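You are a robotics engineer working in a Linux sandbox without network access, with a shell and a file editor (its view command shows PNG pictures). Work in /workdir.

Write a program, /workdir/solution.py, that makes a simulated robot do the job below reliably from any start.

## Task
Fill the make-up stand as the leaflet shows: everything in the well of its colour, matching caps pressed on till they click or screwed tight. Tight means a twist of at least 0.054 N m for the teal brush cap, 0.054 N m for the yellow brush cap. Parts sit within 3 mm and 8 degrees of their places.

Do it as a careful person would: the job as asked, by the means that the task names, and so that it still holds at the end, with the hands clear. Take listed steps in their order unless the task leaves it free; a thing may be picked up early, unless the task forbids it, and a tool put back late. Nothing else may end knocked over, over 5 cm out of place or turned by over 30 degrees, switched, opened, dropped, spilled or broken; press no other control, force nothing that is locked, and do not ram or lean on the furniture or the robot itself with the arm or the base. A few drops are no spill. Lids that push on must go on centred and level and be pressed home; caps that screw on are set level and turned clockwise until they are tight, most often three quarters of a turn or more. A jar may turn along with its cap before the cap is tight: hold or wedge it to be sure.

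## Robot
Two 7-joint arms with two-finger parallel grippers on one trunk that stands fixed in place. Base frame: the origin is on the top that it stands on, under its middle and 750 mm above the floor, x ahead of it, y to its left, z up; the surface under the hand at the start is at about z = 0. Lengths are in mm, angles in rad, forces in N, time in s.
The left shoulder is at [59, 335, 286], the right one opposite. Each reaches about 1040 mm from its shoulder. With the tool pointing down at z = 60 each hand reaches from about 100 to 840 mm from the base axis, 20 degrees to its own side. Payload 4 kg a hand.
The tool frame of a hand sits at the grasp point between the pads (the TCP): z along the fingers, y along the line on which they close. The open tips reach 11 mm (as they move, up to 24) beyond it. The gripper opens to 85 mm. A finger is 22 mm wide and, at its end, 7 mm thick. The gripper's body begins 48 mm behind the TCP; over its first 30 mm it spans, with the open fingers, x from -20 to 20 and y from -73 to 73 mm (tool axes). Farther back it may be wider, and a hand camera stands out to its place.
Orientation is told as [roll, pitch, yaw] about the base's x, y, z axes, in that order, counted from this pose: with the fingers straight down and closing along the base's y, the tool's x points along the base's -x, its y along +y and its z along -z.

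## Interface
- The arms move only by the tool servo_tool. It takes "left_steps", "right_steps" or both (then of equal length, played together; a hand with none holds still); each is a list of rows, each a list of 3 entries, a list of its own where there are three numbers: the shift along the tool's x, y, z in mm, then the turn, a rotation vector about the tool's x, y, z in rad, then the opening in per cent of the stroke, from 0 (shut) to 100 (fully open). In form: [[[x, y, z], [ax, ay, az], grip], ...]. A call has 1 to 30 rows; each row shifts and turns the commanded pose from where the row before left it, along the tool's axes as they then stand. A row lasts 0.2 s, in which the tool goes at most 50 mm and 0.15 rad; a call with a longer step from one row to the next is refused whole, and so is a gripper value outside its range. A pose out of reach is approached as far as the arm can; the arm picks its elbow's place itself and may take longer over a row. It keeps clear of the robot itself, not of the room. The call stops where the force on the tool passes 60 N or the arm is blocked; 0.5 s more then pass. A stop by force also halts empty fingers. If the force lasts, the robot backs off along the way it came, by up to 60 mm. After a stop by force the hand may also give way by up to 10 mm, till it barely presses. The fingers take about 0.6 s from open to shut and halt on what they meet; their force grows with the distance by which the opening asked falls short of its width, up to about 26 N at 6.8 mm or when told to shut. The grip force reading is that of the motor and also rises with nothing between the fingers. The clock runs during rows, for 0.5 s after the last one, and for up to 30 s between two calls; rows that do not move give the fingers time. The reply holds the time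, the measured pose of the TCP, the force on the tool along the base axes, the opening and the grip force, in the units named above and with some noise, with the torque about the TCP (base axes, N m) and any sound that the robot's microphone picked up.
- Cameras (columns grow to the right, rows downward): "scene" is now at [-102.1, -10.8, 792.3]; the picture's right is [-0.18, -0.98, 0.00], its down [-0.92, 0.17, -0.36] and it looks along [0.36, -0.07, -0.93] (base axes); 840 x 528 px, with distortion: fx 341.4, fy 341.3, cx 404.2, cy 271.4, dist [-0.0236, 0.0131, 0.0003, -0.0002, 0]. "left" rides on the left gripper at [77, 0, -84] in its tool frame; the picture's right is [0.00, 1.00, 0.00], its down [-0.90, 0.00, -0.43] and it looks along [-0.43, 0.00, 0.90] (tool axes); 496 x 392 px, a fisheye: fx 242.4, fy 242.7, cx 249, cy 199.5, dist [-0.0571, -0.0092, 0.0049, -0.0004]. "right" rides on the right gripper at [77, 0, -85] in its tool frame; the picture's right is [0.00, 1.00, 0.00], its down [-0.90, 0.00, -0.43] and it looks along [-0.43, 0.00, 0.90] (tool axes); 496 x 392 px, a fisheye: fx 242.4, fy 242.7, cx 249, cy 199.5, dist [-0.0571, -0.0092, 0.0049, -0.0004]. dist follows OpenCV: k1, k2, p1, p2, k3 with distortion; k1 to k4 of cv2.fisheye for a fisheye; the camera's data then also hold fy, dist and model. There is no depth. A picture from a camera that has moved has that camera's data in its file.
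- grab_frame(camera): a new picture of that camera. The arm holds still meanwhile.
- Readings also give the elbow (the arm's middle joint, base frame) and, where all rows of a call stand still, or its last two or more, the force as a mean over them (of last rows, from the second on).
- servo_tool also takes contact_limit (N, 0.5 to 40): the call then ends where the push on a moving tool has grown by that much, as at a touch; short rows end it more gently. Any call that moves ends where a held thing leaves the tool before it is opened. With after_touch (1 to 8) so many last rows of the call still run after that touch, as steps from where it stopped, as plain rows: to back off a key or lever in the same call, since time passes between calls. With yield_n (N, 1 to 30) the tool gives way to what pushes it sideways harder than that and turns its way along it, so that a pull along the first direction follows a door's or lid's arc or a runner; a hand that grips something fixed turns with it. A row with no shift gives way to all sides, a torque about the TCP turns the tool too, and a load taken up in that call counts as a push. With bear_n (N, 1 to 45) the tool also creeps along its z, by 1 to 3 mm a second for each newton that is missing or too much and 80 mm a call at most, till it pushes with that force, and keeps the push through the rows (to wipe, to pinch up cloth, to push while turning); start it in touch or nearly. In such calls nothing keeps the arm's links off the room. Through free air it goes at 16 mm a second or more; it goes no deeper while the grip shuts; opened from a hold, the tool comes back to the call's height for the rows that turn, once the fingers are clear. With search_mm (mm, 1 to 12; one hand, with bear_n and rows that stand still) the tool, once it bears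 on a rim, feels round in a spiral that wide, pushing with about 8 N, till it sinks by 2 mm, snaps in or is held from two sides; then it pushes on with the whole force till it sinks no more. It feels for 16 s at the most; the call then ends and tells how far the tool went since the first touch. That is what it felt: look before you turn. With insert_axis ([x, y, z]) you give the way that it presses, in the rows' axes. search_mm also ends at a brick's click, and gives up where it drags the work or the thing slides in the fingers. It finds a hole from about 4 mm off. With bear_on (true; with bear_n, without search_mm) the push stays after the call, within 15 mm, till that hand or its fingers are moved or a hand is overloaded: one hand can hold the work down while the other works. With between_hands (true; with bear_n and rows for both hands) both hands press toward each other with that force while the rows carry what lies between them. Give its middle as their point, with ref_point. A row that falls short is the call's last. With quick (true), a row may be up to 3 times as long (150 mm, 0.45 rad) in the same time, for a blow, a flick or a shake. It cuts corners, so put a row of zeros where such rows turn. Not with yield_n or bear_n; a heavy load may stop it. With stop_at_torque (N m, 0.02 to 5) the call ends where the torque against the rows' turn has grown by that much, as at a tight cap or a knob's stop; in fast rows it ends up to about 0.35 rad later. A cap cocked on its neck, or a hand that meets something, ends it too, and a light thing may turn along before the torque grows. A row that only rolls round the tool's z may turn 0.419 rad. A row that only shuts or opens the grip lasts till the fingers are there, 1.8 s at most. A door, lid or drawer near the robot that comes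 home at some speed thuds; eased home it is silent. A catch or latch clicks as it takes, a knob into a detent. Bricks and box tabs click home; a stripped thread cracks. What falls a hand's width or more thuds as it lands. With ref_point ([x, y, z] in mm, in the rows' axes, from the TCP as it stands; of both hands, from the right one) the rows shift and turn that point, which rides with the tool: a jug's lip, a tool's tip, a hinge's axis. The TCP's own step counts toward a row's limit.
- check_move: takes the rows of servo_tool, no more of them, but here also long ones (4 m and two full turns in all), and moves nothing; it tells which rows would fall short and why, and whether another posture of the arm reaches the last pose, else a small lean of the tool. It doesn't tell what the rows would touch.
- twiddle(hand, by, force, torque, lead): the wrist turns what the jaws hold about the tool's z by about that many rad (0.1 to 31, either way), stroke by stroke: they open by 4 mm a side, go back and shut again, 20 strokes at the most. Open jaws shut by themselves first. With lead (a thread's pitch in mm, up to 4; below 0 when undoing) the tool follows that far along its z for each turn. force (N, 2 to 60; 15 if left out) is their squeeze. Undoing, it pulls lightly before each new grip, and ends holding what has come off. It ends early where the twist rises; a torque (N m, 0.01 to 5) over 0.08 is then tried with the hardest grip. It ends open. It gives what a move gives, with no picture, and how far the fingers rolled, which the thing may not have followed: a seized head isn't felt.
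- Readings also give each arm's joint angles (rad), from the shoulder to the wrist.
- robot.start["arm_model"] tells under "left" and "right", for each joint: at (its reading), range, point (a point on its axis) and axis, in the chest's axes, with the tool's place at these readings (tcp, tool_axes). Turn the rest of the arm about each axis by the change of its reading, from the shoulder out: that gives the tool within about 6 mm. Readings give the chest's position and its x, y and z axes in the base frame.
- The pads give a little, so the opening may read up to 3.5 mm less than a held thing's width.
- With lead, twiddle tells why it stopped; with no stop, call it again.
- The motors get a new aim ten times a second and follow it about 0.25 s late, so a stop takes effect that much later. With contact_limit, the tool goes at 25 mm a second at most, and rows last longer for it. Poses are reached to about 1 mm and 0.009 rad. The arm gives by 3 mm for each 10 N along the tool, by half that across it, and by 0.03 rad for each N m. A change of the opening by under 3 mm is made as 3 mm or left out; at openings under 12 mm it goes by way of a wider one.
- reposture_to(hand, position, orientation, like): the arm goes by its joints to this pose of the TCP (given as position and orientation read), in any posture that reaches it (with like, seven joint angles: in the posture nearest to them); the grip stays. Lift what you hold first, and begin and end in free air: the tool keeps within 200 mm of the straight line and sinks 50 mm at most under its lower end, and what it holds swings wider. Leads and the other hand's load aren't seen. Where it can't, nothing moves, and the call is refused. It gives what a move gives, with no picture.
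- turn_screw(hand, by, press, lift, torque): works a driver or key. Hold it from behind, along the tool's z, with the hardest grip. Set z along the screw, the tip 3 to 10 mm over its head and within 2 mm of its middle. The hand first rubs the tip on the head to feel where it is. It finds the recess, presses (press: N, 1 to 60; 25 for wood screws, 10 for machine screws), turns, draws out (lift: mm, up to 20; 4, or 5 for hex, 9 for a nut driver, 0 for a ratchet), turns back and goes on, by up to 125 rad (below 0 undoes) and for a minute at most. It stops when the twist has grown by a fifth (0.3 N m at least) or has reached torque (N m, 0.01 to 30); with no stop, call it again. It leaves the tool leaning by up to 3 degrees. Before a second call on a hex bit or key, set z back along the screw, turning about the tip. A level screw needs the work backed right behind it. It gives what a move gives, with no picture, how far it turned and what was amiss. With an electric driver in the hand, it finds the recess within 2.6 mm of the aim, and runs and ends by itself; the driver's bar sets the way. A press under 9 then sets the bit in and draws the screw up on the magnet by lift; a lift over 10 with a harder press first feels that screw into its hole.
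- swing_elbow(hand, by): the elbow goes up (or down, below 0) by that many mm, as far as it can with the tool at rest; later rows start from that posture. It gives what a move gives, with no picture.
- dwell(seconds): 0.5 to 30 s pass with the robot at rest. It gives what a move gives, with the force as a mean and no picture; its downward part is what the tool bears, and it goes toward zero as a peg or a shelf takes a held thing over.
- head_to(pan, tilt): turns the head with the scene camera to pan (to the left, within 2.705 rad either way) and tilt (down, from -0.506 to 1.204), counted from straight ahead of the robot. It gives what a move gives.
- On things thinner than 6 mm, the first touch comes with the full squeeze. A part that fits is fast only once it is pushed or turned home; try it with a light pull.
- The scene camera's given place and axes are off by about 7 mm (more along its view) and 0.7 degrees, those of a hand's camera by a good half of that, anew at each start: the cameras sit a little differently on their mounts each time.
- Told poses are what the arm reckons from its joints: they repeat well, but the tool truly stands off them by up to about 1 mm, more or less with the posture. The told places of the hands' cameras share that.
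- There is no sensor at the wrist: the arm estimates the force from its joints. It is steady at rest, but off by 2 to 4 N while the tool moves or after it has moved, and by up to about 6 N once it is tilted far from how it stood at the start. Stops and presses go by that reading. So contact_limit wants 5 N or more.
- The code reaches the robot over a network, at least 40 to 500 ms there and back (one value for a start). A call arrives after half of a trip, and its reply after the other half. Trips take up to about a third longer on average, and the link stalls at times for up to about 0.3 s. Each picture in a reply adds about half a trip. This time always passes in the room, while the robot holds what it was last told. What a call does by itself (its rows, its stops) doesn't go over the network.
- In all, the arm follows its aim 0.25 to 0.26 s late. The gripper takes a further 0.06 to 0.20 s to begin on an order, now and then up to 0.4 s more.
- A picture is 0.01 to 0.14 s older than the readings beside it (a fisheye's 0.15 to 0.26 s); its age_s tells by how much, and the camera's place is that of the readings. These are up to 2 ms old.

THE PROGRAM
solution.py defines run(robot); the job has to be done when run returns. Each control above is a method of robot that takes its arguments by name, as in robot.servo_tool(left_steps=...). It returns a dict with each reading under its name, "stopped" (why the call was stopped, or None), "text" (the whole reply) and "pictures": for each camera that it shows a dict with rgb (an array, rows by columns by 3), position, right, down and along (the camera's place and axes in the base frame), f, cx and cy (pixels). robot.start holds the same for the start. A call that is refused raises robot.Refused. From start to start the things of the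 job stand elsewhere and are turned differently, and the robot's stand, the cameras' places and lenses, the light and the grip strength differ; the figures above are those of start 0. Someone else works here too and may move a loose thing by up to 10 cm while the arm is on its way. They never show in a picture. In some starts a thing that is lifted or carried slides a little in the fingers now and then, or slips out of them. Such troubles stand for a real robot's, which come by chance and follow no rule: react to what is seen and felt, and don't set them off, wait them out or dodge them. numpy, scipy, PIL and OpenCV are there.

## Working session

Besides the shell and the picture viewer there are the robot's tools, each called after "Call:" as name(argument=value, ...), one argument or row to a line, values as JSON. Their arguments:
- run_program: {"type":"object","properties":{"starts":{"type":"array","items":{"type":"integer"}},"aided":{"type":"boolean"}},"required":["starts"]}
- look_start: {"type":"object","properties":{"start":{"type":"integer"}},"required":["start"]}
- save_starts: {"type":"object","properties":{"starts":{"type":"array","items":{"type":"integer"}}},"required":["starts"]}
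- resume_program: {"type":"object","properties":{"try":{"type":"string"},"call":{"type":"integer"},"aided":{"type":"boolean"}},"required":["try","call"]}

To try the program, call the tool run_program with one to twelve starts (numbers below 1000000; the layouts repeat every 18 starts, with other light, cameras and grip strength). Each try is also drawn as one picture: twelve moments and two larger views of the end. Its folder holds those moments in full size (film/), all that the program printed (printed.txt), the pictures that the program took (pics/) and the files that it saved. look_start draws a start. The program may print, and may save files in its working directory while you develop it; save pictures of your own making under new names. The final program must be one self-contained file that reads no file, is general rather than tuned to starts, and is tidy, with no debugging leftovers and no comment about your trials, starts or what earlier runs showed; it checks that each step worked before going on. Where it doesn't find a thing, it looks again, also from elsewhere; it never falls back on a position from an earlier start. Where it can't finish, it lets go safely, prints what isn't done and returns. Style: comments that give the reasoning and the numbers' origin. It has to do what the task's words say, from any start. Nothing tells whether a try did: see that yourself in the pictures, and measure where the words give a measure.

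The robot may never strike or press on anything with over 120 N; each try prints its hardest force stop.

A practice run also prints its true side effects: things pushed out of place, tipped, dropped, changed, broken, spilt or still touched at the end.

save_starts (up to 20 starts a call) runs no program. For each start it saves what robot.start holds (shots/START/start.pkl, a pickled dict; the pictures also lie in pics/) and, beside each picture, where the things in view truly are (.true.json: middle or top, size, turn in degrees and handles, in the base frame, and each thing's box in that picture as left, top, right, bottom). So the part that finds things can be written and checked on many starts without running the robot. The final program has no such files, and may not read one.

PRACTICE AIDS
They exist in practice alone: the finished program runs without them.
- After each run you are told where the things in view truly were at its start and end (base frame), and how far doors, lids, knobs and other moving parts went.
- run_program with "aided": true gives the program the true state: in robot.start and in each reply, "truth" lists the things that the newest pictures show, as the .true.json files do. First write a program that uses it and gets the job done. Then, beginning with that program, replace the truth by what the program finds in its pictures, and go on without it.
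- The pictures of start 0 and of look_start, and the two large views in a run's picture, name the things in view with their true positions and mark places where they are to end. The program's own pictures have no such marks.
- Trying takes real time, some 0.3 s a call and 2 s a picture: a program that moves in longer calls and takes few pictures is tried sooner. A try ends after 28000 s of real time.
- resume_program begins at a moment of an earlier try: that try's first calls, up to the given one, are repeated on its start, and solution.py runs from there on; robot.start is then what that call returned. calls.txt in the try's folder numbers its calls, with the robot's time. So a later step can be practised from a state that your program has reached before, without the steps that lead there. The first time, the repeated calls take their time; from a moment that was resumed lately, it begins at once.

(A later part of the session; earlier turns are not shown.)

```bash
cd /workdir && cat src/e_scene.py src/f_arm.py
```

```text
from d_find import *
# ---------------------------------------------------------------------------------------------
# What the robot must keep clear of
# ---------------------------------------------------------------------------------------------

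CLUTTER_TOP = 126.0     # the tallest loose thing, the blusher brush, ends 122 mm over the table
HOVER = 146.0           # between places, the lowest point of a hand and its load keeps to this height


def block(frame, low, high, margin, rounding=0.0):
    low, high = np.array(low, float), np.array(high, float)
    return frame @ pose(at=(low + high) / 2), (high - low) / 2, rounding, margin


def post(frame, x, y, radius, top, margin):
    return block(frame, (x - radius, y - radius, 0), (x + radius, y + radius, top), margin, radius)


def blocks_of(part, frame, margin):
    return [block(frame, points.min(0), points.max(0), margin,
                  2.5 if part.square and paint == part.colour else points[:, 0].max())
            for paint, points in part.pieces if paint != "hole"]


class Solids:
    """Blocks with rounded upright edges and a safety margin. The robot is tested against them as balls."""

    def __init__(self, blocks):
        frames, self.half, self.rounding, self.margin = (np.array(column, np.float32) for column in zip(*blocks))
        self.back, self.middle = np.linalg.inv(frames), frames[:, :3, 3]
        self.extent = (abs(frames[:, :3, :3]) @ self.half[..., None])[..., 0] + self.margin[:, None]

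    def gaps(self, points, radii, enough):
        """The gap (mm) round each ball, up to `enough`."""
        flat = points.reshape(-1, 3).astype(np.float32)
        reach = self.extent + np.max(radii) + enough
        near = ((self.middle + reach > flat.min(0)) & (self.middle - reach < flat.max(0))).all(1)
        x, y, z = np.moveaxis(abs(self.back[near, :3, :3] @ flat.T + self.back[near, :3, 3:])
                              - self.half[near, :, None], 1, 0)

        def corner(a, b):
            return np.sqrt(np.maximum(a, 0) ** 2 + np.maximum(b, 0) ** 2) + np.minimum(np.maximum(a, b), 0)

        rounding = self.rounding[near, None]
        distance = corner(corner(x + rounding, y + rounding) - rounding, z) - self.margin[near, None]
        return np.minimum(distance.min(0, initial=1e4).reshape(points.shape[:-1]) - radii, enough)


class Scene:
    """Where everything is, as last seen. A part's frame is None while its place is unknown."""

    def __init__(self):
        self.stand, self.boards, self.room, self.cloth = make_stand(), {}, None, None
        self.parts = [Part(colour, kind) for kind in STEPS for colour in WELLS
                      if WELLS[colour][0] == HOSTS.get(kind, kind)]
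        self.placed = {}        # the poses of the parts in the stand, in the stand's frame
        self.done, self.given_up = set(), set()

    def host(self, part):
        """The part that this cap goes on; None for what isn't a cap."""
        return next((p for p in self.parts if (p.colour, p.kind) == (part.colour, HOSTS.get(part.kind))), None)

    def cap_on(self, part):
        return next((cap for cap in self.placed if self.host(cap) is part), None)

    def missing(self):
        return [part for part in self.parts if part.frame is None and part not in self.given_up]

    def place(self, part, frame):
        part.frame, part.sunk = frame, max(STAND_TOP - frame[2, 3], 0.1)
        self.placed[part] = inverse(self.stand.frame) @ frame

    def lose(self, part):
        part.last_seen, part.frame, part.turned = part.middle(), None, 0.0
        self.placed.pop(part, None)
        self.done.discard(part)

    def goal(self, part):
        host = self.host(part)
        if host in self.placed:
            return flat_pose(*host.frame[:2, 3], SEATS[part.kind], yaw_of(self.stand.frame))
        return self.stand.frame @ pose(at=(*WELLS[part.colour][1], SEATS[part.kind]))

    def move_stand(self, frame):
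        self.stand.frame = flat_pose(*frame[:2, 3], 0, yaw_of(frame))
        for part, inside in self.placed.items():
            part.frame = self.stand.frame @ inside

    def others(self, *left_out):
        return [part for part in self.parts if part.frame is not None and part not in left_out]

    def floor_at(self, points):
        """The height of the table, a board or the stand at these points."""
        return np.max([thing.high[2] * (abs(apply(inverse(thing.frame), points)[..., :2]) < thing.high[:2]).all(-1)
                       for thing in (self.stand, *self.boards.values())], 0)

    def furnish(self, leaflet, castor):
        """The fixed obstacles. What wasn't seen is taken to be as near as it could be."""
        base, left, right = np.eye(4), self.boards["left"].frame, self.boards["right"].frame
        left, right = pose(at=left[:3, 3]), pose(at=right[:3, 3])
        if leaflet is None:
            card = block(between(left, right, 0.5), (125, -290, 0), (400, 290, 265), 10)
        else:
            card = block(leaflet @ pose(turn((np.pi / 2 - LEAFLET_SLOPE) * EY)),
                         (0, -LEAFLET_HALF, 0), (150, LEAFLET_HALF, LEAFLET_HEIGHT), 12)
        castor = shifted(left, (-15, 175, 0)) if castor is None else castor
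        self.room = Solids([
            card,
            block(castor, (10, -20, 50), (373, 216, 724), 7),           # the trolley's trays
            block(castor, (-10, -12, 35), (20, 200, 724), 7), post(castor, 0, 0, 18, 40, 3),        # its legs
            block(left, (290, -1500, 0), (900, 1500, 90), 10),          # ornaments along the wall
            block(left, (350, -1500, 0), (900, 1500, 1500), 10),        # the wall
            block(base, (250, -1500, 840), (1200, 1500, 1500), 10),     # its shelf
            block(right, (-100, -900, 0), (600, -280, 250), 10),        # the washing and the baskets
            post(base, 0, 0, 42, 900, 8), post(base, 60, 330, 50, 330, 8), post(base, 60, -330, 50, 330, 8),
        ])

    def ground(self, *more):
        """Flat tops are known to a fraction of a mm, so the fingertips may come very near."""
        return Solids([block(np.eye(4), (-2000, -2000, -500), (2000, 2000, 0), 1.2),
                       block(self.stand.frame, self.stand.low, self.stand.high, 2.5),
                       *(block(board.frame, board.low, board.high, 1.2) for board in self.boards.values()), *more])

    def clutter(self, *left_out, nudge=0.0):
        """Fittings and parts. The fingers may roll a part that lies loose aside by `nudge` mm."""
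        blocks = [post(self.boards[hand].frame, *fitting, 1.5) for hand in HANDS for fitting in FITTINGS[hand]]
        for part in self.others(*left_out):
            blocks += blocks_of(part, part.frame, 2.0 - nudge * (abs(part.frame[2, 2]) < 0.7))
        return Solids(blocks)

    def over_cloth(self, points):
        """The height of points over the heap of washing, whose rise from its edge was found by touch."""
        if self.cloth is None:
            return points[..., 2]
        inside = np.maximum(-on_map(self.cloth, points) - 3, 0)
        return points[..., 2] - np.minimum(0.4 * inside + 0.003 * inside ** 2, 180)

    def room_gaps(self, points, radii, enough):
        over = self.over_cloth(points)
        return np.minimum(self.room.gaps(points, radii, enough), np.where(points[..., 2] - over > 12, over - radii, 1e4))
from e_scene import *
# ---------------------------------------------------------------------------------------------
# Moving the arms
# ---------------------------------------------------------------------------------------------

STROKE = 85.0
# Balls (x, y, z, radius in the tool frame) round the gripper's body, its plug, the cameras and the wrist.
HAND_BODY = np.array([(0, 0, -112, 42), (-40, 0, -100, 24), (74, 0, -98, 32), (54, 24, -150, 30), (54, -24, -150, 30),
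                      (0, 0, -160, 46), (0, 0, -205, 46), (0, 0, -250, 48), (0, 0, -309, 66)], float)


@lru_cache(None)
def hand_balls(width):
    """The hand as a few balls that enclose it."""
    tip = finger_tip(width)
    finger = np.array([(0, width / 2 + 5, tip - 9, 15), (0, width / 2 + 12, tip - 30, 19),
                       (0, width / 2 + 18, tip - 52, 23), (0, 40, -68, 30)])
    return np.vstack([finger, finger * (1, -1, 1, 1), HAND_BODY])


@lru_cache(None)
def hand_points(width):
    """The hand in detail: the fingers and the palm as balls without size on their faces."""
    points = []
    for spacing, grid in hand_blocks(width):
        for axis in range(3):
            first, last = np.take(grid, 0, axis), np.take(grid, 1, axis)
            grid = np.linspace(first, last, int(norm(last - first).max() / spacing) + 2, axis=axis)
        outer = np.ones(grid.shape[:3], bool)
        outer[1:-1, 1:-1, 1:-1] = False
        points.append(np.pad(grid[outer], ((0, 0), (0, 1))))
    return np.vstack(points + [HAND_BODY])


def hover_over(tool, balls):
    """The tool pose straight over this one at which it may travel."""
    return shifted(tool, (HOVER - (apply(tool, balls[:, :3])[:, 2] - balls[:, 3]).min()) * EZ)


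def steps_between(a, b, length, angle):
    """The shares of the way from a to b at which even steps of at most this size end."""
    count = int(np.ceil(max(*np.divide(apart(a, b), (length, angle)), 1e-6)))
    return np.arange(1, count + 1) / count


def ball_gaps(points, radii, others):
    """For each posture of one arm, its least gap to the balls (points, radii) of the other."""
    centres, sizes = others[0].reshape(-1, 3), np.broadcast_to(others[1], others[0].shape[:-1]).ravel()
    return np.array([(cdist(row, centres) - sizes - radii[:, None]).min() for row in points])


class Arm:
    """One arm. `aim` is the pose that the servo was last told, `load` the balls round what the hand holds."""

    def __init__(self, robot, readings, scene, hand):
        self.robot, self.readings, self.scene, self.hand = robot, readings, scene, hand
        chest = pose(np.array(readings["chest axes"]).T, readings["chest position"])
        self.chain = Chain(readings["arm_model"][hand], chest)
        self.aim, self.opening, self.load = self.tool, STROKE, np.zeros((0, 4))
        self.side, self.mount, self.other = np.sign(self.chain.shoulder[1]), np.eye(4), None
        self.way_back = []      # the poses by which the hand gets out of the clutter

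    @property
    def tool(self):
        axes = Rotation.from_euler("xyz", self.readings[self.hand + "_orientation"]).as_matrix() @ TOOL_DOWN
        return pose(axes, self.readings[self.hand + "_position"])

    @property
    def joints(self):
        return np.array(self.readings[self.hand + "_joint angles"])

    @property
    def width(self):
        return float(np.clip(self.readings[self.hand + "_gripper_width"], 0, STROKE))

    def look(self):
        view = View(self.robot.grab_frame(camera=self.hand)["pictures"][self.hand], self.mount, 0.5)
        view.usable = view.open_to(None, [make_hand(arm.tool, arm.width) for arm in (self, self.other)])
        return view

    # ---- servo ------------------------------------------------------------------------------

    def play(self, poses, still=0, **options):
        """Send one row for each pose, and so many still ones. Gives the text of the replies."""
        poses, text = list(poses) + [poses[-1] if len(poses) else self.aim] * still, ""
        for first in range(0, len(poses), 30):
            rows = []
            for goal in poses[first:first + 30]:
                step, self.aim = inverse(self.aim) @ goal, goal
                rows.append([step[:3, 3].round(6).tolist(), turn_of(step[:3, :3]).round(8).tolist(),
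                             100 * self.opening / STROKE])
            reply = self.robot.servo_tool(**{self.hand + "_steps": rows}, **options)
            self.readings.update(reply)
            text += reply["text"]
            distance, angle = apart(self.aim, self.tool)
            if reply["stopped"] or "bear_n" in options or distance > 10 or angle > 0.08 or "out of reach" in text:
                self.aim = self.tool
                if "bear_n" in options or "changed by as much" in text:
                    break
                raise self.halted(reply)
        return text

    def halted(self, reply):
        why = reply["stopped"] or "it fell short"
        return (Dropped if len(self.load) and "left the" in why else Hitch)(f"the {self.hand} arm stopped: {why}")

    def move(self, *goals, speed=1.0, still=2):
        """Go through free air in straight lines. The last row is split up so that the arm stops without a swing."""
        poses = [self.aim]
        for goal in goals:
            step = inverse(poses[-1]) @ goal
            rolls_only = norm(step[:3, 3]) < 1e-6 and step[2, 2] > 1 - 1e-12
            shares = steps_between(poses[-1], goal, 48 * speed, 0.41 if rolls_only else 0.145 * speed)
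            poses += [between(poses[-1], goal, share) for share in shares]
        poses.insert(-1, between(poses[-2], poses[-1], 0.75))
        self.play(poses[1:], still)
        if still:       # the servo's own aim is only known through the readings, which stick by up to 0.5 mm
            self.aim = between(self.aim, self.tool, 0.4)

    def feel(self, goal, limit, step=5.0):
        """Go straight toward a pose till the push grows by `limit` N. Gives the text and whether it did."""
        text = self.play([between(self.aim, goal, share) for share in steps_between(self.aim, goal, step, 0.05)],
                         contact_limit=limit)
        return text, "changed by as much" in text

    def grip(self, opening):
        self.opening = opening
        return self.play([], still=2)

    def withdraw(self):
        path, self.way_back = self.way_back, []
        if path:
            self.move(*path, speed=0.4)

    def twiddle(self, by, torque, lead):
        """Turn what stands between the fingers. Gives how far they rolled and whether the torque was reached."""
        reply = self.robot.twiddle(hand=self.hand, by=by, force=15, torque=torque, **({"lead": lead} if lead else {}))
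        self.readings.update(reply)
        self.aim, self.opening = self.tool, self.width
        rolled = re.search(r"fingers rolled: *-?([\d.]*\d)", reply["text"])
        return float(rolled[1]) if rolled else 0.0, "rose to the torque" in reply["text"]

    # ---- planning ---------------------------------------------------------------------------

    def links(self, joints):
        """The balls round the upper arm, the elbow and the forearm for a batch of postures, and the tool's poses."""
        tool, points, _ = self.chain.forward(joints)
        elbow, wrist = points[:, 3], tool[:, :3, 3] - self.chain.hand * tool[:, :3, 2]
        centres = np.concatenate([np.linspace(self.chain.shoulder + 0 * elbow, elbow, 9, axis=1)[:, 1:],
                                  np.linspace(elbow, wrist, 7, axis=1)[:, 1:-1]], 1)
        return centres, np.array([56, 54, 52, 52, 52, 54, 60, 80, 60, 52, 50, 50, 54]), tool

    def body(self, joints):
        """The balls round the whole arm with its load."""
        centres, radii, tool = self.links(joints)
        hand = np.vstack([hand_balls(round(self.width)), hand_balls(round(self.opening))[:8], self.load])
        return np.concatenate([centres, apply(tool, hand[:, :3])], 1), np.append(radii, hand[:, 3])

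    def strain(self, joints):
        """How awkward each posture is: near a stop, near a lock or near the furniture. Infinite if it won't do."""
        centres, radii, tool = self.links(joints)
        room = self.scene.room_gaps(centres[:, 3:], radii[3:], 40).min(1)       # the first balls are at its own base
        own = (norm(apply(tool, HAND_BODY[:, :3])[:, :, None] - centres[:, None, :7])
               - HAND_BODY[:, 3:] - radii[:7]).min((1, 2))
        slack, agility = self.chain.slack(joints), self.chain.agility(joints)
        cost = ramp(-slack, -0.5, 0) + ramp(-room, -40, 0) + ramp(-agility, -0.12, 0) + ramp(-centres[:, 7, 2], -650, 0)
        fine = (slack > 0.06) & (agility > 0.035) & (room > 0) & (own > 10) & (centres[:, 7, 2] > 330)
        return np.where(fine, cost, np.inf)

    def trace(self, joints, path):
        """Follow a path from postures at its start. Of those that can: the worst strain, and all postures passed."""
        trail, cost = np.zeros((len(joints), 0, 7)), np.zeros(len(joints))
        poses = path[:1] + [between(a, b, share) for a, b in zip(path, path[1:])
                            for share in steps_between(a, b, 60, 0.25)]
        for goal in poses:
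            if not len(joints):
                break
            joints = self.chain.follow(joints, goal, 2)
            cost = np.maximum(cost, self.strain(joints))
            keep = np.isfinite(cost)
            joints, cost, trail = joints[keep], cost[keep], np.concatenate([trail, joints[:, None]], 1)[keep]
        return cost, trail

    def stances(self, path):
        if not all(len(self.chain.postures(goal)) for goal in path[1:]):
            return np.zeros(0), np.zeros((0, 1, 7))
        return self.trace(self.chain.postures(path[0]), path)

    def passes(self, trail, avoid):
        """Whether the arm can travel through these postures over the clutter, and past the balls to avoid."""
        points, radii = self.body(trail)
        lowest = (points[..., 2] - radii).min(1)
        gaps = self.scene.room_gaps(points[:, 3:], radii[3:], 10).min(1)
        return (lowest.min() > min(CLUTTER_TOP, lowest[0] - 2) and gaps.min() > min(0, gaps[0] - 1)
                and (avoid is None or ball_gaps(points, radii, avoid).min() > 10))

    def swing(self, a, b, avoid):
        """The postures passed when the joints turn evenly from a to b; None if that way isn't free."""
        trail = np.linspace(a, b, int(abs(b - a) @ (12, 12, 10, 10, 6, 6, 2)) + 3)
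        return trail if self.passes(trail[::4], avoid) and self.passes(trail, avoid) else None

    def route(self, path, avoid=None, end_off=None):
        """A way to the start of a path after which the arm can follow it; or None.

        Gives the swings that lead there (none if a straight line does) and all postures passed.
        The way keeps off the balls `avoid`, and its end off the balls `end_off`.
        """
        def ranked(costs, trails):
            if end_off is not None and len(costs):
                costs = np.where(ball_gaps(*self.body(trails[:, -1]), end_off) > 45, costs, np.inf)
            return [(costs[k], trails[k]) for k in np.argsort(costs) if np.isfinite(costs[k])]

        costs, trails = self.stances(path)
        if not len(costs):
            return None
        ends = ranked(costs + 0.25 * abs(trails[:, 0] - self.joints).max(1), trails)
        for cost, trail in ranked(*self.trace(self.joints[None], [self.aim] + path)):
            way = trail[:len(steps_between(self.aim, path[0], 60, 0.25)) + 1]
            if (not ends or cost < ends[0][0] + 0.6) and self.passes(way, avoid):
                return [], trail
        for _, trail in ends[:6]:
            direct = self.swing(self.joints, trail[0], avoid)
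            if direct is not None:
                return [direct], np.vstack([direct, trail])
        # No direct way: try by way of postures scattered ever wider round the middle of it.
        chance = np.random.default_rng(0)
        for spread, (_, trail) in product(np.linspace(0.15, 1.0, 80), ends[:4]):
            via = (self.joints + trail[0]) / 2 + spread * chance.normal(size=7) * (1, 0.6, 1, 0.6, 1, 1, 1)
            if np.isfinite(self.strain(via[None])[0]):
                first = self.swing(self.joints, via, avoid)
                second = None if first is None else self.swing(via, trail[0], avoid)
                if second is not None:
                    return [first, second], np.vstack([first, second, trail])
        return None

    # ---- travel -----------------------------------------------------------------------------

    def reposture(self, trail, goal=None):
        """Swing through postures, in pieces that bulge less than reposture_to allows (200 mm; 50 mm down)."""
        tools = self.chain.forward(trail)[0]
        places = tools[:, :3, 3]
        bulge = norm(places - np.linspace(places[0], places[-1], len(places))).max()
        if len(trail) > 4 and (bulge > 170 or places[:, 2].min() < places[[0, -1], 2].min() - 35):
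            self.reposture(trail[:len(trail) // 2 + 1])
            self.reposture(trail[len(trail) // 2:], goal)
            return
        goal = tools[-1] if goal is None else goal
        try:
            reply = self.robot.reposture_to(
                hand=self.hand, position=goal[:3, 3].tolist(), like=trail[-1].tolist(),
                orientation=Rotation.from_matrix(goal[:3, :3] @ TOOL_DOWN).as_euler("xyz").tolist())
        except self.robot.Refused as refusal:
            raise NoWay(f"the {self.hand} arm can't change its posture: {refusal}") from refusal
        self.readings.update(reply)
        self.aim = between(goal, self.tool, 1.0 if reply["stopped"] else 0.4)
        if reply["stopped"]:
            raise self.halted(reply)

    def follow_route(self, swings, goal):
        for trail in swings:
            self.reposture(trail, goal if trail is swings[-1] else None)
        self.move(goal)

    def travel(self, path):
        """Go to the first pose of a path, in a posture from which the arm can follow the rest."""
        found = self.route(path)
        if found is None:
            raise NoWay(f"the {self.hand} arm has no free way to {np.rint(path[0][:3, 3])}")
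        swings, trail = found
        self.other.make_way(self.body(trail))
        self.follow_route(swings, path[0])

    def make_way(self, swept):
        """Get out of the balls that the other arm will sweep, to a place over this arm's own side of the table."""
        if ball_gaps(*self.body(self.joints), swept)[0] > 30:
            return
        facing = yaw_of(self.tool @ pose(TOOL_DOWN))
        for y, x, yaw in product((330, 260, 190, 120, 420), (380, 280, 480, 180), (0, 1.5, -1.5)):
            rest = flat_pose(x, self.side * y, 300, facing + yaw) @ pose(TOOL_DOWN)
            balls = hand_balls(round(self.width))
            if (ball_gaps(apply(rest, balls[:, :3])[None], balls[:, 3], swept)[0] > 45
                    and self.scene.room_gaps(apply(rest, balls[:, :3]), balls[:, 3], 20).min() > 10):
                found = self.route([rest], self.other.body(self.other.joints), swept)
                if found:
                    self.follow_route(found[0], rest)
                    return
        raise NoWay(f"the {self.hand} arm can't make way")
```

```bash
cd /workdir && cat src/g_plan.py src/h_look.py
```

```text
from f_arm import *
# ---------------------------------------------------------------------------------------------
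# Choosing grips. Costs are in arbitrary points; about 4 stand for a whole extra move of the part.
# ---------------------------------------------------------------------------------------------

@dataclass(eq=False)
class Grip:
    cost: float
    tool: np.ndarray        # the tool's pose in the part's frame
    slant: tuple            # the lean (degrees) from the part's axis, and on which side the camera is


# A grip on a part at rest. The paths lead from the gripping pose up, with open fingers and with the part.
Hold = namedtuple("Hold", "arm grip opening empty loaded")
# Take a part by this hold to a pose on the table, or (spot = None) to its place in the stand.
Transfer = namedtuple("Transfer", "hold spot")
STEEPEST = 1.08         # the tool leans no more (rad), or the wrist would come down among the clutter
BACK_OFF = 40.0         # the open fingers come and go along their own length for so many mm


def cheapest(options, *tests, haste=0.3):
    """The (cost, item) that is about the cheapest after all tests, or None.

    A test gives an extra cost and a new item, or None. The slow tests are run only on what looks best so far.
    """
    heap = [(cost, number, 0, item) for number, (cost, item) in enumerate(options)]
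    heapify(heap)
    while heap:
        cost, number, passed, item = heappop(heap)
        if passed == len(tests):
            return cost + haste * passed, item
        result = tests[passed](item)
        if result:
            heappush(heap, (cost + result[0] - haste, number, passed + 1, result[1]))
    return None


@lru_cache(None)
def grips_of(kind):
    """All grips across a part's axis, from its top (lean 0) round to aslant from its foot."""
    part = Part("blue", kind)
    first, last = GRIP_ZONES[kind]
    solid = Solids(blocks_of(part, np.eye(4), 0))
    hand = hand_points(2 * part.radius + 1)
    heights = np.arange(first + 0.25, last, 0.5)
    lowest = 3 + max(STAND_TOP - SEATS[kind], 0)        # pads at this height just clear the stand's top
    grips = []
    for lean in (0, 12, 24, 35, 45, 55, 70, 90, 102, 114, 126, 140):
        sin, cos = np.sin(np.radians(lean)), np.cos(np.radians(lean))
        # How far the pads' leading corner gets past the axis: fully, down to what it lies on, or down to a board beside it.
        for past in {round(p, 1) for p in (11 * abs(cos) + 8 * sin, part.radius - 1.6, 5.4, 3.4) if lean > 30 or p > 10}:
            for bottom in np.arange(lowest % 5 - 20, last, 2.5 if lean == 90 and past < part.radius else 5):
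                tip = np.array([11 * abs(cos) - past, 0, bottom + 11 * sin])
                axes = axes_from((-sin, 0, -cos), EY)
                across, _, along = ((heights[:, None] * EZ - tip) @ axes).T
                held = heights[(abs(across) < 11) & (along < 0) & (along > -37.5)]
                length = len(held) / 2
                tool = pose(axes, tip - finger_tip(2 * part.radius) * axes[:, 2])
                if length >= 5 and solid.gaps(apply(tool, hand[:, :3]), hand[:, 3], 1).min() > 0:
                    cost = (0.04 * max(14 - length, 0) ** 2 + 0.02 * max(24 - length, 0) + 0.5 * max(7.8 - past, 0)
                            + 0.02 * abs(held.mean() - 0.42 * part.high[2]))
                    grips += [Grip(cost, tool @ pose(turn(flip * np.pi * EZ)), (lean, flip)) for flip in (0, 1)]
    return grips


def balls_of(part, frame):
    """Balls along a part's axis, about as thick as it is."""
    balls = []
    for paint, points in part.pieces:
        radius = points[:, 0].max()
        low, high = points[:, 2].min(), points[:, 2].max()
        inset = min(0.7 * radius, (high - low) / 2)
        if paint != "hole":
            balls += [(*apply(frame, z * EZ), radius) for z in np.linspace(low + inset, high - inset, 3)]
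    return np.array(balls)


class Site:
    """A part at rest in one pose, and the ways in which a hand can hold it there."""

    def __init__(self, scene, part, frame, shunned, without=(), nudge=0.0):
        self.scene, self.part, self.frame, self.shunned = scene, part, frame, shunned
        self.floor = scene.floor_at(part.middle(frame) + [30 * heading(angle) for angle in range(6)]).min() + 1.2
        self.in_stand = norm((scene.goal(part) - frame)[:3, 3]) < 8
        under = [p for p in (scene.host(part),) if p in scene.placed and self.in_stand]
        self.ground = scene.ground(*(post(np.eye(4), *frame[:2, 3], 1.4 * p.radius, frame[2, 3], 2) for p in under))
        self.clutter = scene.clutter(part, *under, *without, nudge=nudge)
        self.strains, self.hold = {}, lru_cache(None)(self.find_hold)
        if part.square:
            rolls = np.arange(4) * np.pi / 2
        elif abs(frame[2, 2]) > 0.9:
            rolls = np.radians(np.arange(0, 360, 15))
        else:                   # round the roll at which the fingers close level
            rolls = np.arctan2(frame[2, 1], frame[2, 0]) + np.radians([0, 8, -8, 15, -15, 25, -25, 40, -40])
        self.frames = frame @ np.array([pose(turn(roll * EZ)) for roll in rolls])
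        self.way_out = self.find_way_out()

    def find_way_out(self):
        """Shifts that bring the part out from under the trolley or the like, before it can be lifted."""
        balls = balls_of(self.part, self.frame)

        def headroom(shift):
            rising = balls[:, :3] + shift + np.arange(0, 130, 15)[:, None, None] * EZ
            return self.scene.room.gaps(rising, balls[:, 3], 60).min()

        def worth(shift):
            sliding = balls[:, :3] + np.linspace(14 * EZ, shift, 5)[:, None]
            return headroom(shift) + 4 * self.clutter.gaps(sliding, balls[:, 3], 2).min()

        if headroom(0) > 4:
            return []
        return [14 * EZ, max((35 * heading(angle) + 20 * EZ for angle in np.radians(np.arange(0, 360, 15))), key=worth)]

    def find_hold(self, arm, grip):
        """The best (cost, Hold) with this grip, at any roll about the part's axis; or None."""
        width = 2 * self.part.radius
        tools = self.frames @ grip.tool
        tilts = np.arccos(np.clip(-tools[:, 2, 2], -1, 1))
        spans = norm(apply(tools, [-arm.chain.hand * EZ])[:, 0] - arm.chain.shoulder)
        tips = [(x, y, finger_tip(width)) for x in (-11, 11) for y in (-width / 2 - 10, width / 2 + 10)]
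        options = []
        for roll in np.flatnonzero((tilts < STEEPEST) & (abs(spans - 475) < 235)
                                   & (apply(tools, tips)[..., 2].min(1) > self.floor)):
            if self.strains.get((arm, grip.slant, roll), 0) < np.inf:
                turning = np.arccos(np.clip((np.sum(tools[roll, :3, :3] * arm.aim[:3, :3]) - 1) / 2, -1, 1))
                failures = sum(norm(tools[roll, :3, 3] - tool[:3, 3]) < 25 and apart(tools[roll], tool)[1] < 0.3
                               for tool in self.shunned)
                options.append((tilts[roll] ** 2 + 0.1 * turning + 2.5 * failures, roll))

        def clear_of_room(roll):
            tool = tools[roll]
            back = shifted(tool, -BACK_OFF * tool[:3, 2])
            balls = hand_balls(width + 12)
            empty = [tool, back, hover_over(back, balls)]
            loaded = [tool] + [shifted(tool, shift) for shift in self.way_out]
            loaded.append(hover_over(loaded[-1], np.vstack([balls, balls_of(self.part, inverse(grip.tool))])))
            gap = min(self.scene.room_gaps(apply(np.array(poses), tested[:, :3]), tested[:, 3], 20).min()
                      for poses, tested in (([tool, back], HAND_BODY), ([empty[-1], loaded[-1]], balls)))
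            return (1.5 * (1 - gap / 20) ** 2, (roll, empty, loaded)) if gap > 0 else None

        def clear_of_clutter(item):
            roll, empty, loaded = item
            shut = self.gap(width, [loaded[0]]) and self.gap(width, along_path(loaded, (15, 35, 60, 90)))
            for spare, price in ((6, 0), (2.5, 0.5)):       # mm beside the part for each open finger
                opening = width + 2 * spare
                gap = shut and self.gap(opening, along_path(empty, (0, 12, 25, 40, 60, 85)))
                if gap:
                    return price + 1.5 * (1 - min(gap, shut) / 8) ** 2, (roll, Hold(arm, grip, opening, empty, loaded))
            return None

        def within_reach(item):
            roll, hold = item
            if (arm, grip.slant, roll) not in self.strains:
                costs, _ = arm.stances(hold.empty[::-1] + hold.loaded[1:])
                self.strains[arm, grip.slant, roll] = costs.min(initial=np.inf)
            strain = self.strains[arm, grip.slant, roll]
            return (strain, hold) if strain < np.inf else None

        return cheapest(options, clear_of_room, clear_of_clutter, within_reach)

    def gap(self, width, tools):
        """The hand's least gap to the clutter at these poses, up to 8 mm; 0 if it touches anything."""
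        hand = hand_points(width)
        points = apply(np.array(tools), hand[:, :3])
        low = points[..., 2] - hand[:, 3] < CLUTTER_TOP
        if not low.any():
            return 8.0
        points, radii = points[low], np.broadcast_to(hand[:, 3], low.shape)[low]
        if self.ground.gaps(points, radii, 1).min() < 0 or (self.scene.over_cloth(points) - radii).min() < -2:
            return 0.0
        return max(min(solids.gaps(points, radii, 8).min() for solids in (self.clutter, self.scene.room)), 0.0)


def along_path(path, distances):
    """The poses at these distances along a path without turns."""
    places = np.array([tool[:3, 3] for tool in path])
    way = np.append(0, np.cumsum(norm(np.diff(places, axis=0))))
    return [pose(path[0][:3, :3], [np.interp(d, way, column) for column in places.T]) for d in distances]


class Planner:
    def __init__(self, scene, arms):
        self.scene, self.arms = scene, arms
        self.shunned = []       # tool poses at which something went wrong

    def site(self, part, frame, **options):
        return Site(self.scene, part, frame, self.shunned, **options)

    def link(self, start, end):
        """The best (cost, Hold at the start) that suits both sites; or None."""
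        slopes = np.arccos(np.clip([start.frame[2, 2], end.frame[2, 2]], -1, 1))
        grips = grips_of(start.part.kind)
        least_tilts = slopes - np.radians([grip.slant[:1] for grip in grips])
        firmness = 2.5 if end.in_stand else 1       # fitting a part takes a better grip than moving it
        options = [(firmness * grip.cost + 6 * (arm.side * start.frame[1, 3] < -60) + tilts @ tilts,
                    (arm, grip, tilts ** 2))
                   for grip, tilts in zip(grips, least_tilts) if abs(tilts).max() < STEEPEST for arm in self.arms]

        def at_start(item):
            found = start.hold(*item[:2])
            return found and (found[0] - item[2][0], (*item, found[1]))

        def at_end(item):
            found = end.hold(*item[:2])
            return found and (found[0] - item[2][1], item[3])

        return cheapest(options, at_start, at_end, haste=0.8)

    def spots(self, part, near):
        """(cost, pose) for free places at which to put a part down, so that it can be taken from its top end."""
        scene = self.scene
        clutter = scene.clutter(part)
        grid = np.stack(np.meshgrid(np.arange(150, 461, 15), np.arange(-390, 391, 15), 0.0), -1).reshape(-1, 3)
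        grid[:, 2] = scene.floor_at(grid)
        grid = grid[grid[:, 2] < STAND_TOP]
        poses = [(0.0, part.lying(0, 0, 0, yaw)) for yaw in np.radians(np.arange(0, 360, 30))]
        if part.kind in ("nail polish", "lipstick", "lipstick cap"):
            poses.append((0.0 if part.square else 1.5, np.eye(4)))      # slim things might topple
        found = []
        for price, frame in poses:
            # The part, and room for the fingers beside it, must be on one level.
            area = [(0, y, z) for y in (-24, 0, 24) for z in np.linspace(part.low[2] - 8, part.high[2] + 8, 5)]
            area = apply(frame, area) if frame[2, 2] < 0.5 else [26 * heading(a) for a in range(6)] + [0 * EZ]
            points = grid[:, None] + np.multiply(area, (1, 1, 0)) + 8 * EZ
            gap = np.minimum(clutter.gaps(points, 0, 30), scene.room.gaps(points + 40 * EZ, 30, 30)).min(1)
            free = (gap > 2) & (scene.floor_at(points) == grid[:, 2:]).all(1) & (scene.over_cloth(points) > 7).all(1)
            wrists = grid + 330 * unit(frame[:3, 2] + EZ)
            unease = np.min([abs(norm(wrists - arm.chain.shoulder) - 450) for arm in self.arms], 0)
            roomy = scene.room_gaps(wrists, 75, 60)
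            free &= (unease < 170) & (roomy > 0)
            cost = (price + 1.5 * (1 - gap / 30) ** 2 + norm((grid - near)[:, :2]) / 300 + (unease / 170) ** 2
                    + (1 - roomy / 60) + ((grid[:, 0] - 320) / 130) ** 2)
            for _ in range(3):
                if free.any():
                    best = np.flatnonzero(free)[np.argmin(cost[free])]
                    found.append((cost[best], shifted(frame, grid[best])))
                    free &= norm(grid - grid[best]) > 70
        return found

    def detour(self, start, sure=True, away_from=None):
        """The best (cost, Transfer) from a site to a free spot; if sure, to one from which the stand can be reached."""
        part = start.part
        goal = self.site(part, self.scene.goal(part))

        def there(frame):
            site = self.site(part, frame)
            found = self.link(start, site)
            return found and (found[0], (site, found[1]))

        def onward(item):
            found = self.link(item[0], goal) if sure else (0.0,)
            return found and (found[0], Transfer(item[1], item[0].frame))

        spots = [(cost, frame) for cost, frame in self.spots(part, part.middle())
                 if away_from is None or norm(part.middle(frame) - away_from) > 150]
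        return self.link(start, start) and cheapest(spots, there, onward, haste=3.5)

    def transfer(self, part, **options):
        """The next move that brings a part nearer to its place, or None."""
        start = self.site(part, part.frame, **options)
        direct = self.link(start, self.site(part, self.scene.goal(part)))
        # The slope of a leaning part isn't seen well enough to fit it anywhere, so it is laid flat first.
        leaning = 0.12 < abs(part.frame[2, 2]) < 0.99
        plans = [(direct[0] + 20 * leaning, Transfer(direct[1], None))] if direct else []
        if not plans or plans[0][0] > 9:
            found = self.detour(start)
            if not found and not plans and part.frame[2, 2] < 0.99:
                found = self.detour(start, sure=False)
            plans += [found] if found else []
        return min(plans, key=lambda plan: plan[0])[1] if plans else None

    def next_move(self, parts):
        """(part, Transfer) for the first of these parts that can be taken, else for what is in its way; or None."""
        for nudge, part in product((0, 8), parts):
            found = self.transfer(part, nudge=nudge)
            if found:
                return part, found
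        for part in parts:
            near = [p for p in self.scene.others(part, *self.scene.placed) if norm(p.middle() - part.middle()) < 260
                    or norm(p.middle() - self.scene.goal(part)[:3, 3]) < 140]
            for without in [(p,) for p in near] + list(combinations(near, 2)):
                start = self.site(part, part.frame, without=without, nudge=8)
                for other in without if self.link(start, start) else ():
                    found = self.detour(self.site(other, other.frame, nudge=8), False, part.middle())
                    if found:
                        return other, found[1]
        return None
from g_plan import *
# ---------------------------------------------------------------------------------------------
# Keeping the scene up to date
# ---------------------------------------------------------------------------------------------

class Eyes:
    def __init__(self, robot, scene, arms):
        self.robot, self.scene, self.arms = robot, scene, arms

    def get_bearings(self):
        """Find the boards and the furniture in the first pictures, or else in new ones from higher up."""
        pictures, views = self.robot.start["pictures"].values(), []
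        for pan in (0.35, -0.35, None):
            for picture in pictures:
                views.append(View(picture, np.eye(4), 6))
                views[-1].usable = views[-1].open_to(None, [make_hand(arm.tool, arm.width) for arm in self.arms])
            boards = {hand: find_board(views, hand) for hand in HANDS}
            leaflet, castor = find_leaflet(views), boards["left"] and find_trolley(views, boards["left"])
            if pan is None or all(found is not None for found in (boards["right"], leaflet, castor)):
                break
            self.robot.head_to(pan=pan, tilt=1.15)
            for arm in self.arms:
                arm.move(shifted(arm.aim, 30 * EZ) @ pose(turn(pan * EZ)), speed=0.5)
            pictures = [self.robot.grab_frame(camera=camera)["pictures"][camera] for camera in ("scene", *HANDS)]
        if not all(boards.values()):
            raise Hitch("the boards with the parts are not in sight")
        self.scene.boards, self.leaflet, self.castor = boards, leaflet, castor
        self.scene.furnish(leaflet, castor)

    def look_round(self, arm, centre, height=220, count=4):
        """Views from a hand that points down over a place, or as near to it as it can, and rolls between them."""
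        balls = hand_balls(0)
        rolls = (np.arange(count) - (count - 1) / 2) * 6.1 / count
        shifts = [radius * heading(angle) for radius in range(0, 150, 25) for angle in np.arange(8 if radius else 1) * np.pi / 4]
        for shift in shifts:
            tool = flat_pose(*(centre + shift)[:2], height, yaw_of(arm.aim @ pose(TOOL_DOWN))) @ pose(TOOL_DOWN)
            all_round = tool @ np.array([pose(turn(roll * EZ)) for roll in np.arange(0, 6.2, 0.4)])
            costs, trails = arm.stances([tool])
            if (self.scene.room_gaps(apply(all_round, balls[:, :3]), balls[:, 3], 20).min() < 15
                    or costs.min(initial=np.inf) > 1.6):
                continue
            last_joint = trails[np.argmin(costs + abs(trails[:, 0] - arm.joints)[:, :6].max(1)), 0, 6]
            path = [tool @ pose(turn((roll - last_joint) * arm.chain.signs[6] * EZ))
                    for roll in (rolls if last_joint < 0 else -rolls)]
            if arm.route(path):
                arm.opening = 0.0
                arm.travel(path)
                views = [arm.look()]
                for a, b in zip(path, path[1:]):
                    arm.move(arm.aim @ inverse(a) @ b)
                    views.append(arm.look())
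                return views
        raise Hitch(f"the {arm.hand} hand can't get over {np.rint(centre[:2])}")

    def calibrate(self, arm):
        """Find the stand, and from it the camera's place on the hand. It fails if the stand is moved meanwhile."""
        scene = self.scene
        for _ in range(4):
            middle = between(*(board.frame for board in scene.boards.values()), 0.5)
            views = self.look_round(arm, (middle if scene.stand.frame is None else scene.stand.frame)[:3, 3], 180, 3)
            mount, misfit = solve_mount(views, scene.stand)
            self.find_stand(views)
            if misfit < 0.8:
                arm.mount = mount
                return
        raise Hitch(f"the {arm.hand} camera doesn't show the stand well")

    def survey(self):
        scene = self.scene
        self.get_bearings()
        looks = []
        for arm in self.arms[::-1]:
            self.calibrate(arm)
            views = self.look_round(arm, scene.boards[arm.hand].frame[:3, 3])
            board = scene.boards[arm.hand] = find_board(views, arm.hand) or scene.boards[arm.hand]
            if arm.hand == "right":
                scene.cloth = find_cloth(views, board)
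            else:
                castor = find_trolley(views, board)
                scene.furnish(self.leaflet, self.castor if castor is None else castor)
            looks.append((views, board.frame[:3, 3]))
        self.search(looks)

    def search(self, looks):
        """Look for all missing parts in (views, middle of their region), those with most of their colour first."""
        scene = self.scene
        dots = [Thing("dot", [round_piece(colour, (STAND_TOP, DOT_RADIUS + 1), at=dot)], scene.stand.frame, colour)
                for colour, (_, _, dot) in WELLS.items()]
        for part in sorted(scene.missing(), key=lambda part: part.kind == "lipstick"):
            part.sunk = 24 if part.kind == "blusher brush" else None        # it may stand in its holder
            found = [search_part(part, views, dots + scene.others(), scene.floor_at, norm(TABLE - centre) < 270)
                     for views, centre in looks]
            if any(found):
                part.frame = max(filter(None, found), key=lambda best: best.gain).frame
                part.ends_known = False
                if part.frame[2, 2] < 0.9:
                    part.sunk = None

    def find_missing(self):
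        """Look for missing parts where they were last seen, then all over the table."""
        scene = self.scene
        left, right = (scene.boards[hand].frame[:3, 3] for hand in HANDS)
        places = [part.last_seen for part in scene.missing() if part.last_seen is not None]
        places += [(left + right) / 2 + (x, 0, 0) for x in (70, -110)]
        places += [board + (x, side * y, 0) for x, y in ((0, 0), (130, 60), (-110, 150), (-130, -100))
                   for board, side in ((left, 1), (right, -1))]
        for place in places:
            if not scene.missing():
                return
            try:
                views = self.look_round(self.nearest_arm(place), place)
                self.find_stand(views)
            except Hitch as hitch:
                print(hitch)
                continue
            self.drop_gone(views, place)
            self.search([(views, place * (1, 1, 0))])
        scene.given_up.update(scene.missing())

    def nearest_arm(self, place):
        return min(self.arms, key=lambda arm: norm(arm.chain.shoulder - place) + norm(arm.aim[:3, 3] - place))

    # ---- checks in single pictures ----------------------------------------------------------

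    def masks(self, views, part, frame):
        """What can be seen of a part at this pose in each view."""
        others = self.scene.others(part)
        middle = part.middle(frame)
        if middle[2] < STAND_TOP + 10 and self.scene.floor_at(middle) < STAND_TOP:
            others.append(self.scene.stand)
        twins = [other for other in others if other.colour == part.colour and other is not self.scene.host(part)]
        return [view.open_to(middle, others) & view.open_to(None, twins) for view in views]

    def stand_fit(self, frame, views):
        """The stand's pose near this one; None if too few of its dots are where they should be."""
        scene = self.scene
        scene.move_stand(frame)
        masks = [view.open_to(None, scene.others()) for view in views]

        def prior(trial):
            return np.append(level_prior(0)(trial), (trial - frame)[:2, 3] / 3)

        frame = fit(scene.stand, frame, views, masks, prior)
        rings = [apply(frame, (points + points.mean(0)) / 2) for _, points in scene.stand.pieces[1:]]
        right = sum(likeness(views[-1:], masks[-1:], colour, ring).mean() for colour, ring in zip(WELLS, rings))
        in_sight = sum(sample(masks[-1], views[-1].project(ring)).mean() for ring in rings)
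        return frame if right >= 0.6 * in_sight - 0.3 else None

    def find_stand(self, views):
        """Update the stand's pose; tell how far (mm) its corners have moved."""
        scene, before = self.scene, self.scene.stand.frame
        frame = None if before is None else self.stand_fit(before, views)
        for view in views[::-1]:
            if frame is None and (rough := find_stand(view)) is not None:
                frame = self.stand_fit(rough, [view])
        if frame is None:
            if before is not None:
                scene.move_stand(before)
            raise Hitch("the stand is not in sight")
        scene.move_stand(frame)
        corners = scene.stand.pieces[0][1]
        return np.inf if before is None else norm(apply(scene.stand.frame, corners) - apply(before, corners)).max()

    def drop_gone(self, views, place):
        """Forget the parts round a place that the views no longer show; tell whether there were any."""
        gone = []
        for part in self.scene.others():
            if norm((part.middle() - place)[:2]) < 190 and self.scene.cap_on(part) is None:
                seen = match(part, part.frame, views, self.masks(views, part, part.frame))
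                if seen.area > 90 and seen.own < 0.1:
                    gone.append(part)
        for part in gone:
            self.scene.lose(part)
        return bool(gone)

    def check_round(self, views, place):
        """Make sure that nothing has been moved near a place to which a hand is about to go down."""
        moved = self.find_stand(views) > 8
        if self.drop_gone(views[-1:], place) or moved:
            raise Moved("something has been moved")

    def refit(self, part, views):
        """Correct where a resting part is and how it is turned. Its height and slope stay."""
        before = part.frame
        masks = self.masks(views, part, before)
        frame = fit(part, before, views, masks, resting_prior(part, before))
        seen = match(part, frame, views[-1:], masks[-1:])
        if seen.area > 60 and seen.own < LEAST_SHARE[part.kind]:
            self.scene.lose(part)
            raise Moved(f"the {part.name} is not where it was")
        yaw = turn_of(frame[:3, :3] @ before[:3, :3].T)[2] if part.square or abs(before[2, 2]) < 0.9 else 0.0
        core = apply(before, part.core)
        part.frame = nudged(before, np.append((apply(frame, part.core) - core) * (1, 1, 0), yaw * EZ), core)
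        if part in self.scene.placed:
            self.scene.place(part, part.frame)

    def check_ends(self, part, views):
        """Make sure, from near by, which way a part points."""
        evidence = end_evidence(part, part.frame, views, self.masks(views, part, part.frame))
        if evidence < -0.1 and not part.ends_known:
            part.frame, part.ends_known = part.reversed(part.frame), True
            raise Moved(f"the {part.name} points the other way")
        part.ends_known |= evidence > 0.1

    def in_hand(self, arm, part, held, view):
        """The pose in the tool frame at which a view shows a held part. It can only slide along the pads."""
        tool = arm.tool

        def prior(trial):
            off = inverse(tool) @ trial - held
            return np.concatenate([off[1, :3] / 0.01, apply(off, part.core) / (3, 0.3, 3), off[::2, 2] / 0.03])

        return on_pads(inverse(tool) @ fit(part, tool @ held, [view], [view.usable], prior, (10, 6, 4, 3, 2)), held)


def on_pads(held, like):
    """The nearest pose in the tool frame that is centred between the pads, with its y axis as in `like`."""
    return pose(axes_from(held[:3, 2] * (1, 0, 1), like[:3, 1]), held[:3, 3] * (1, 0, 1))
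```

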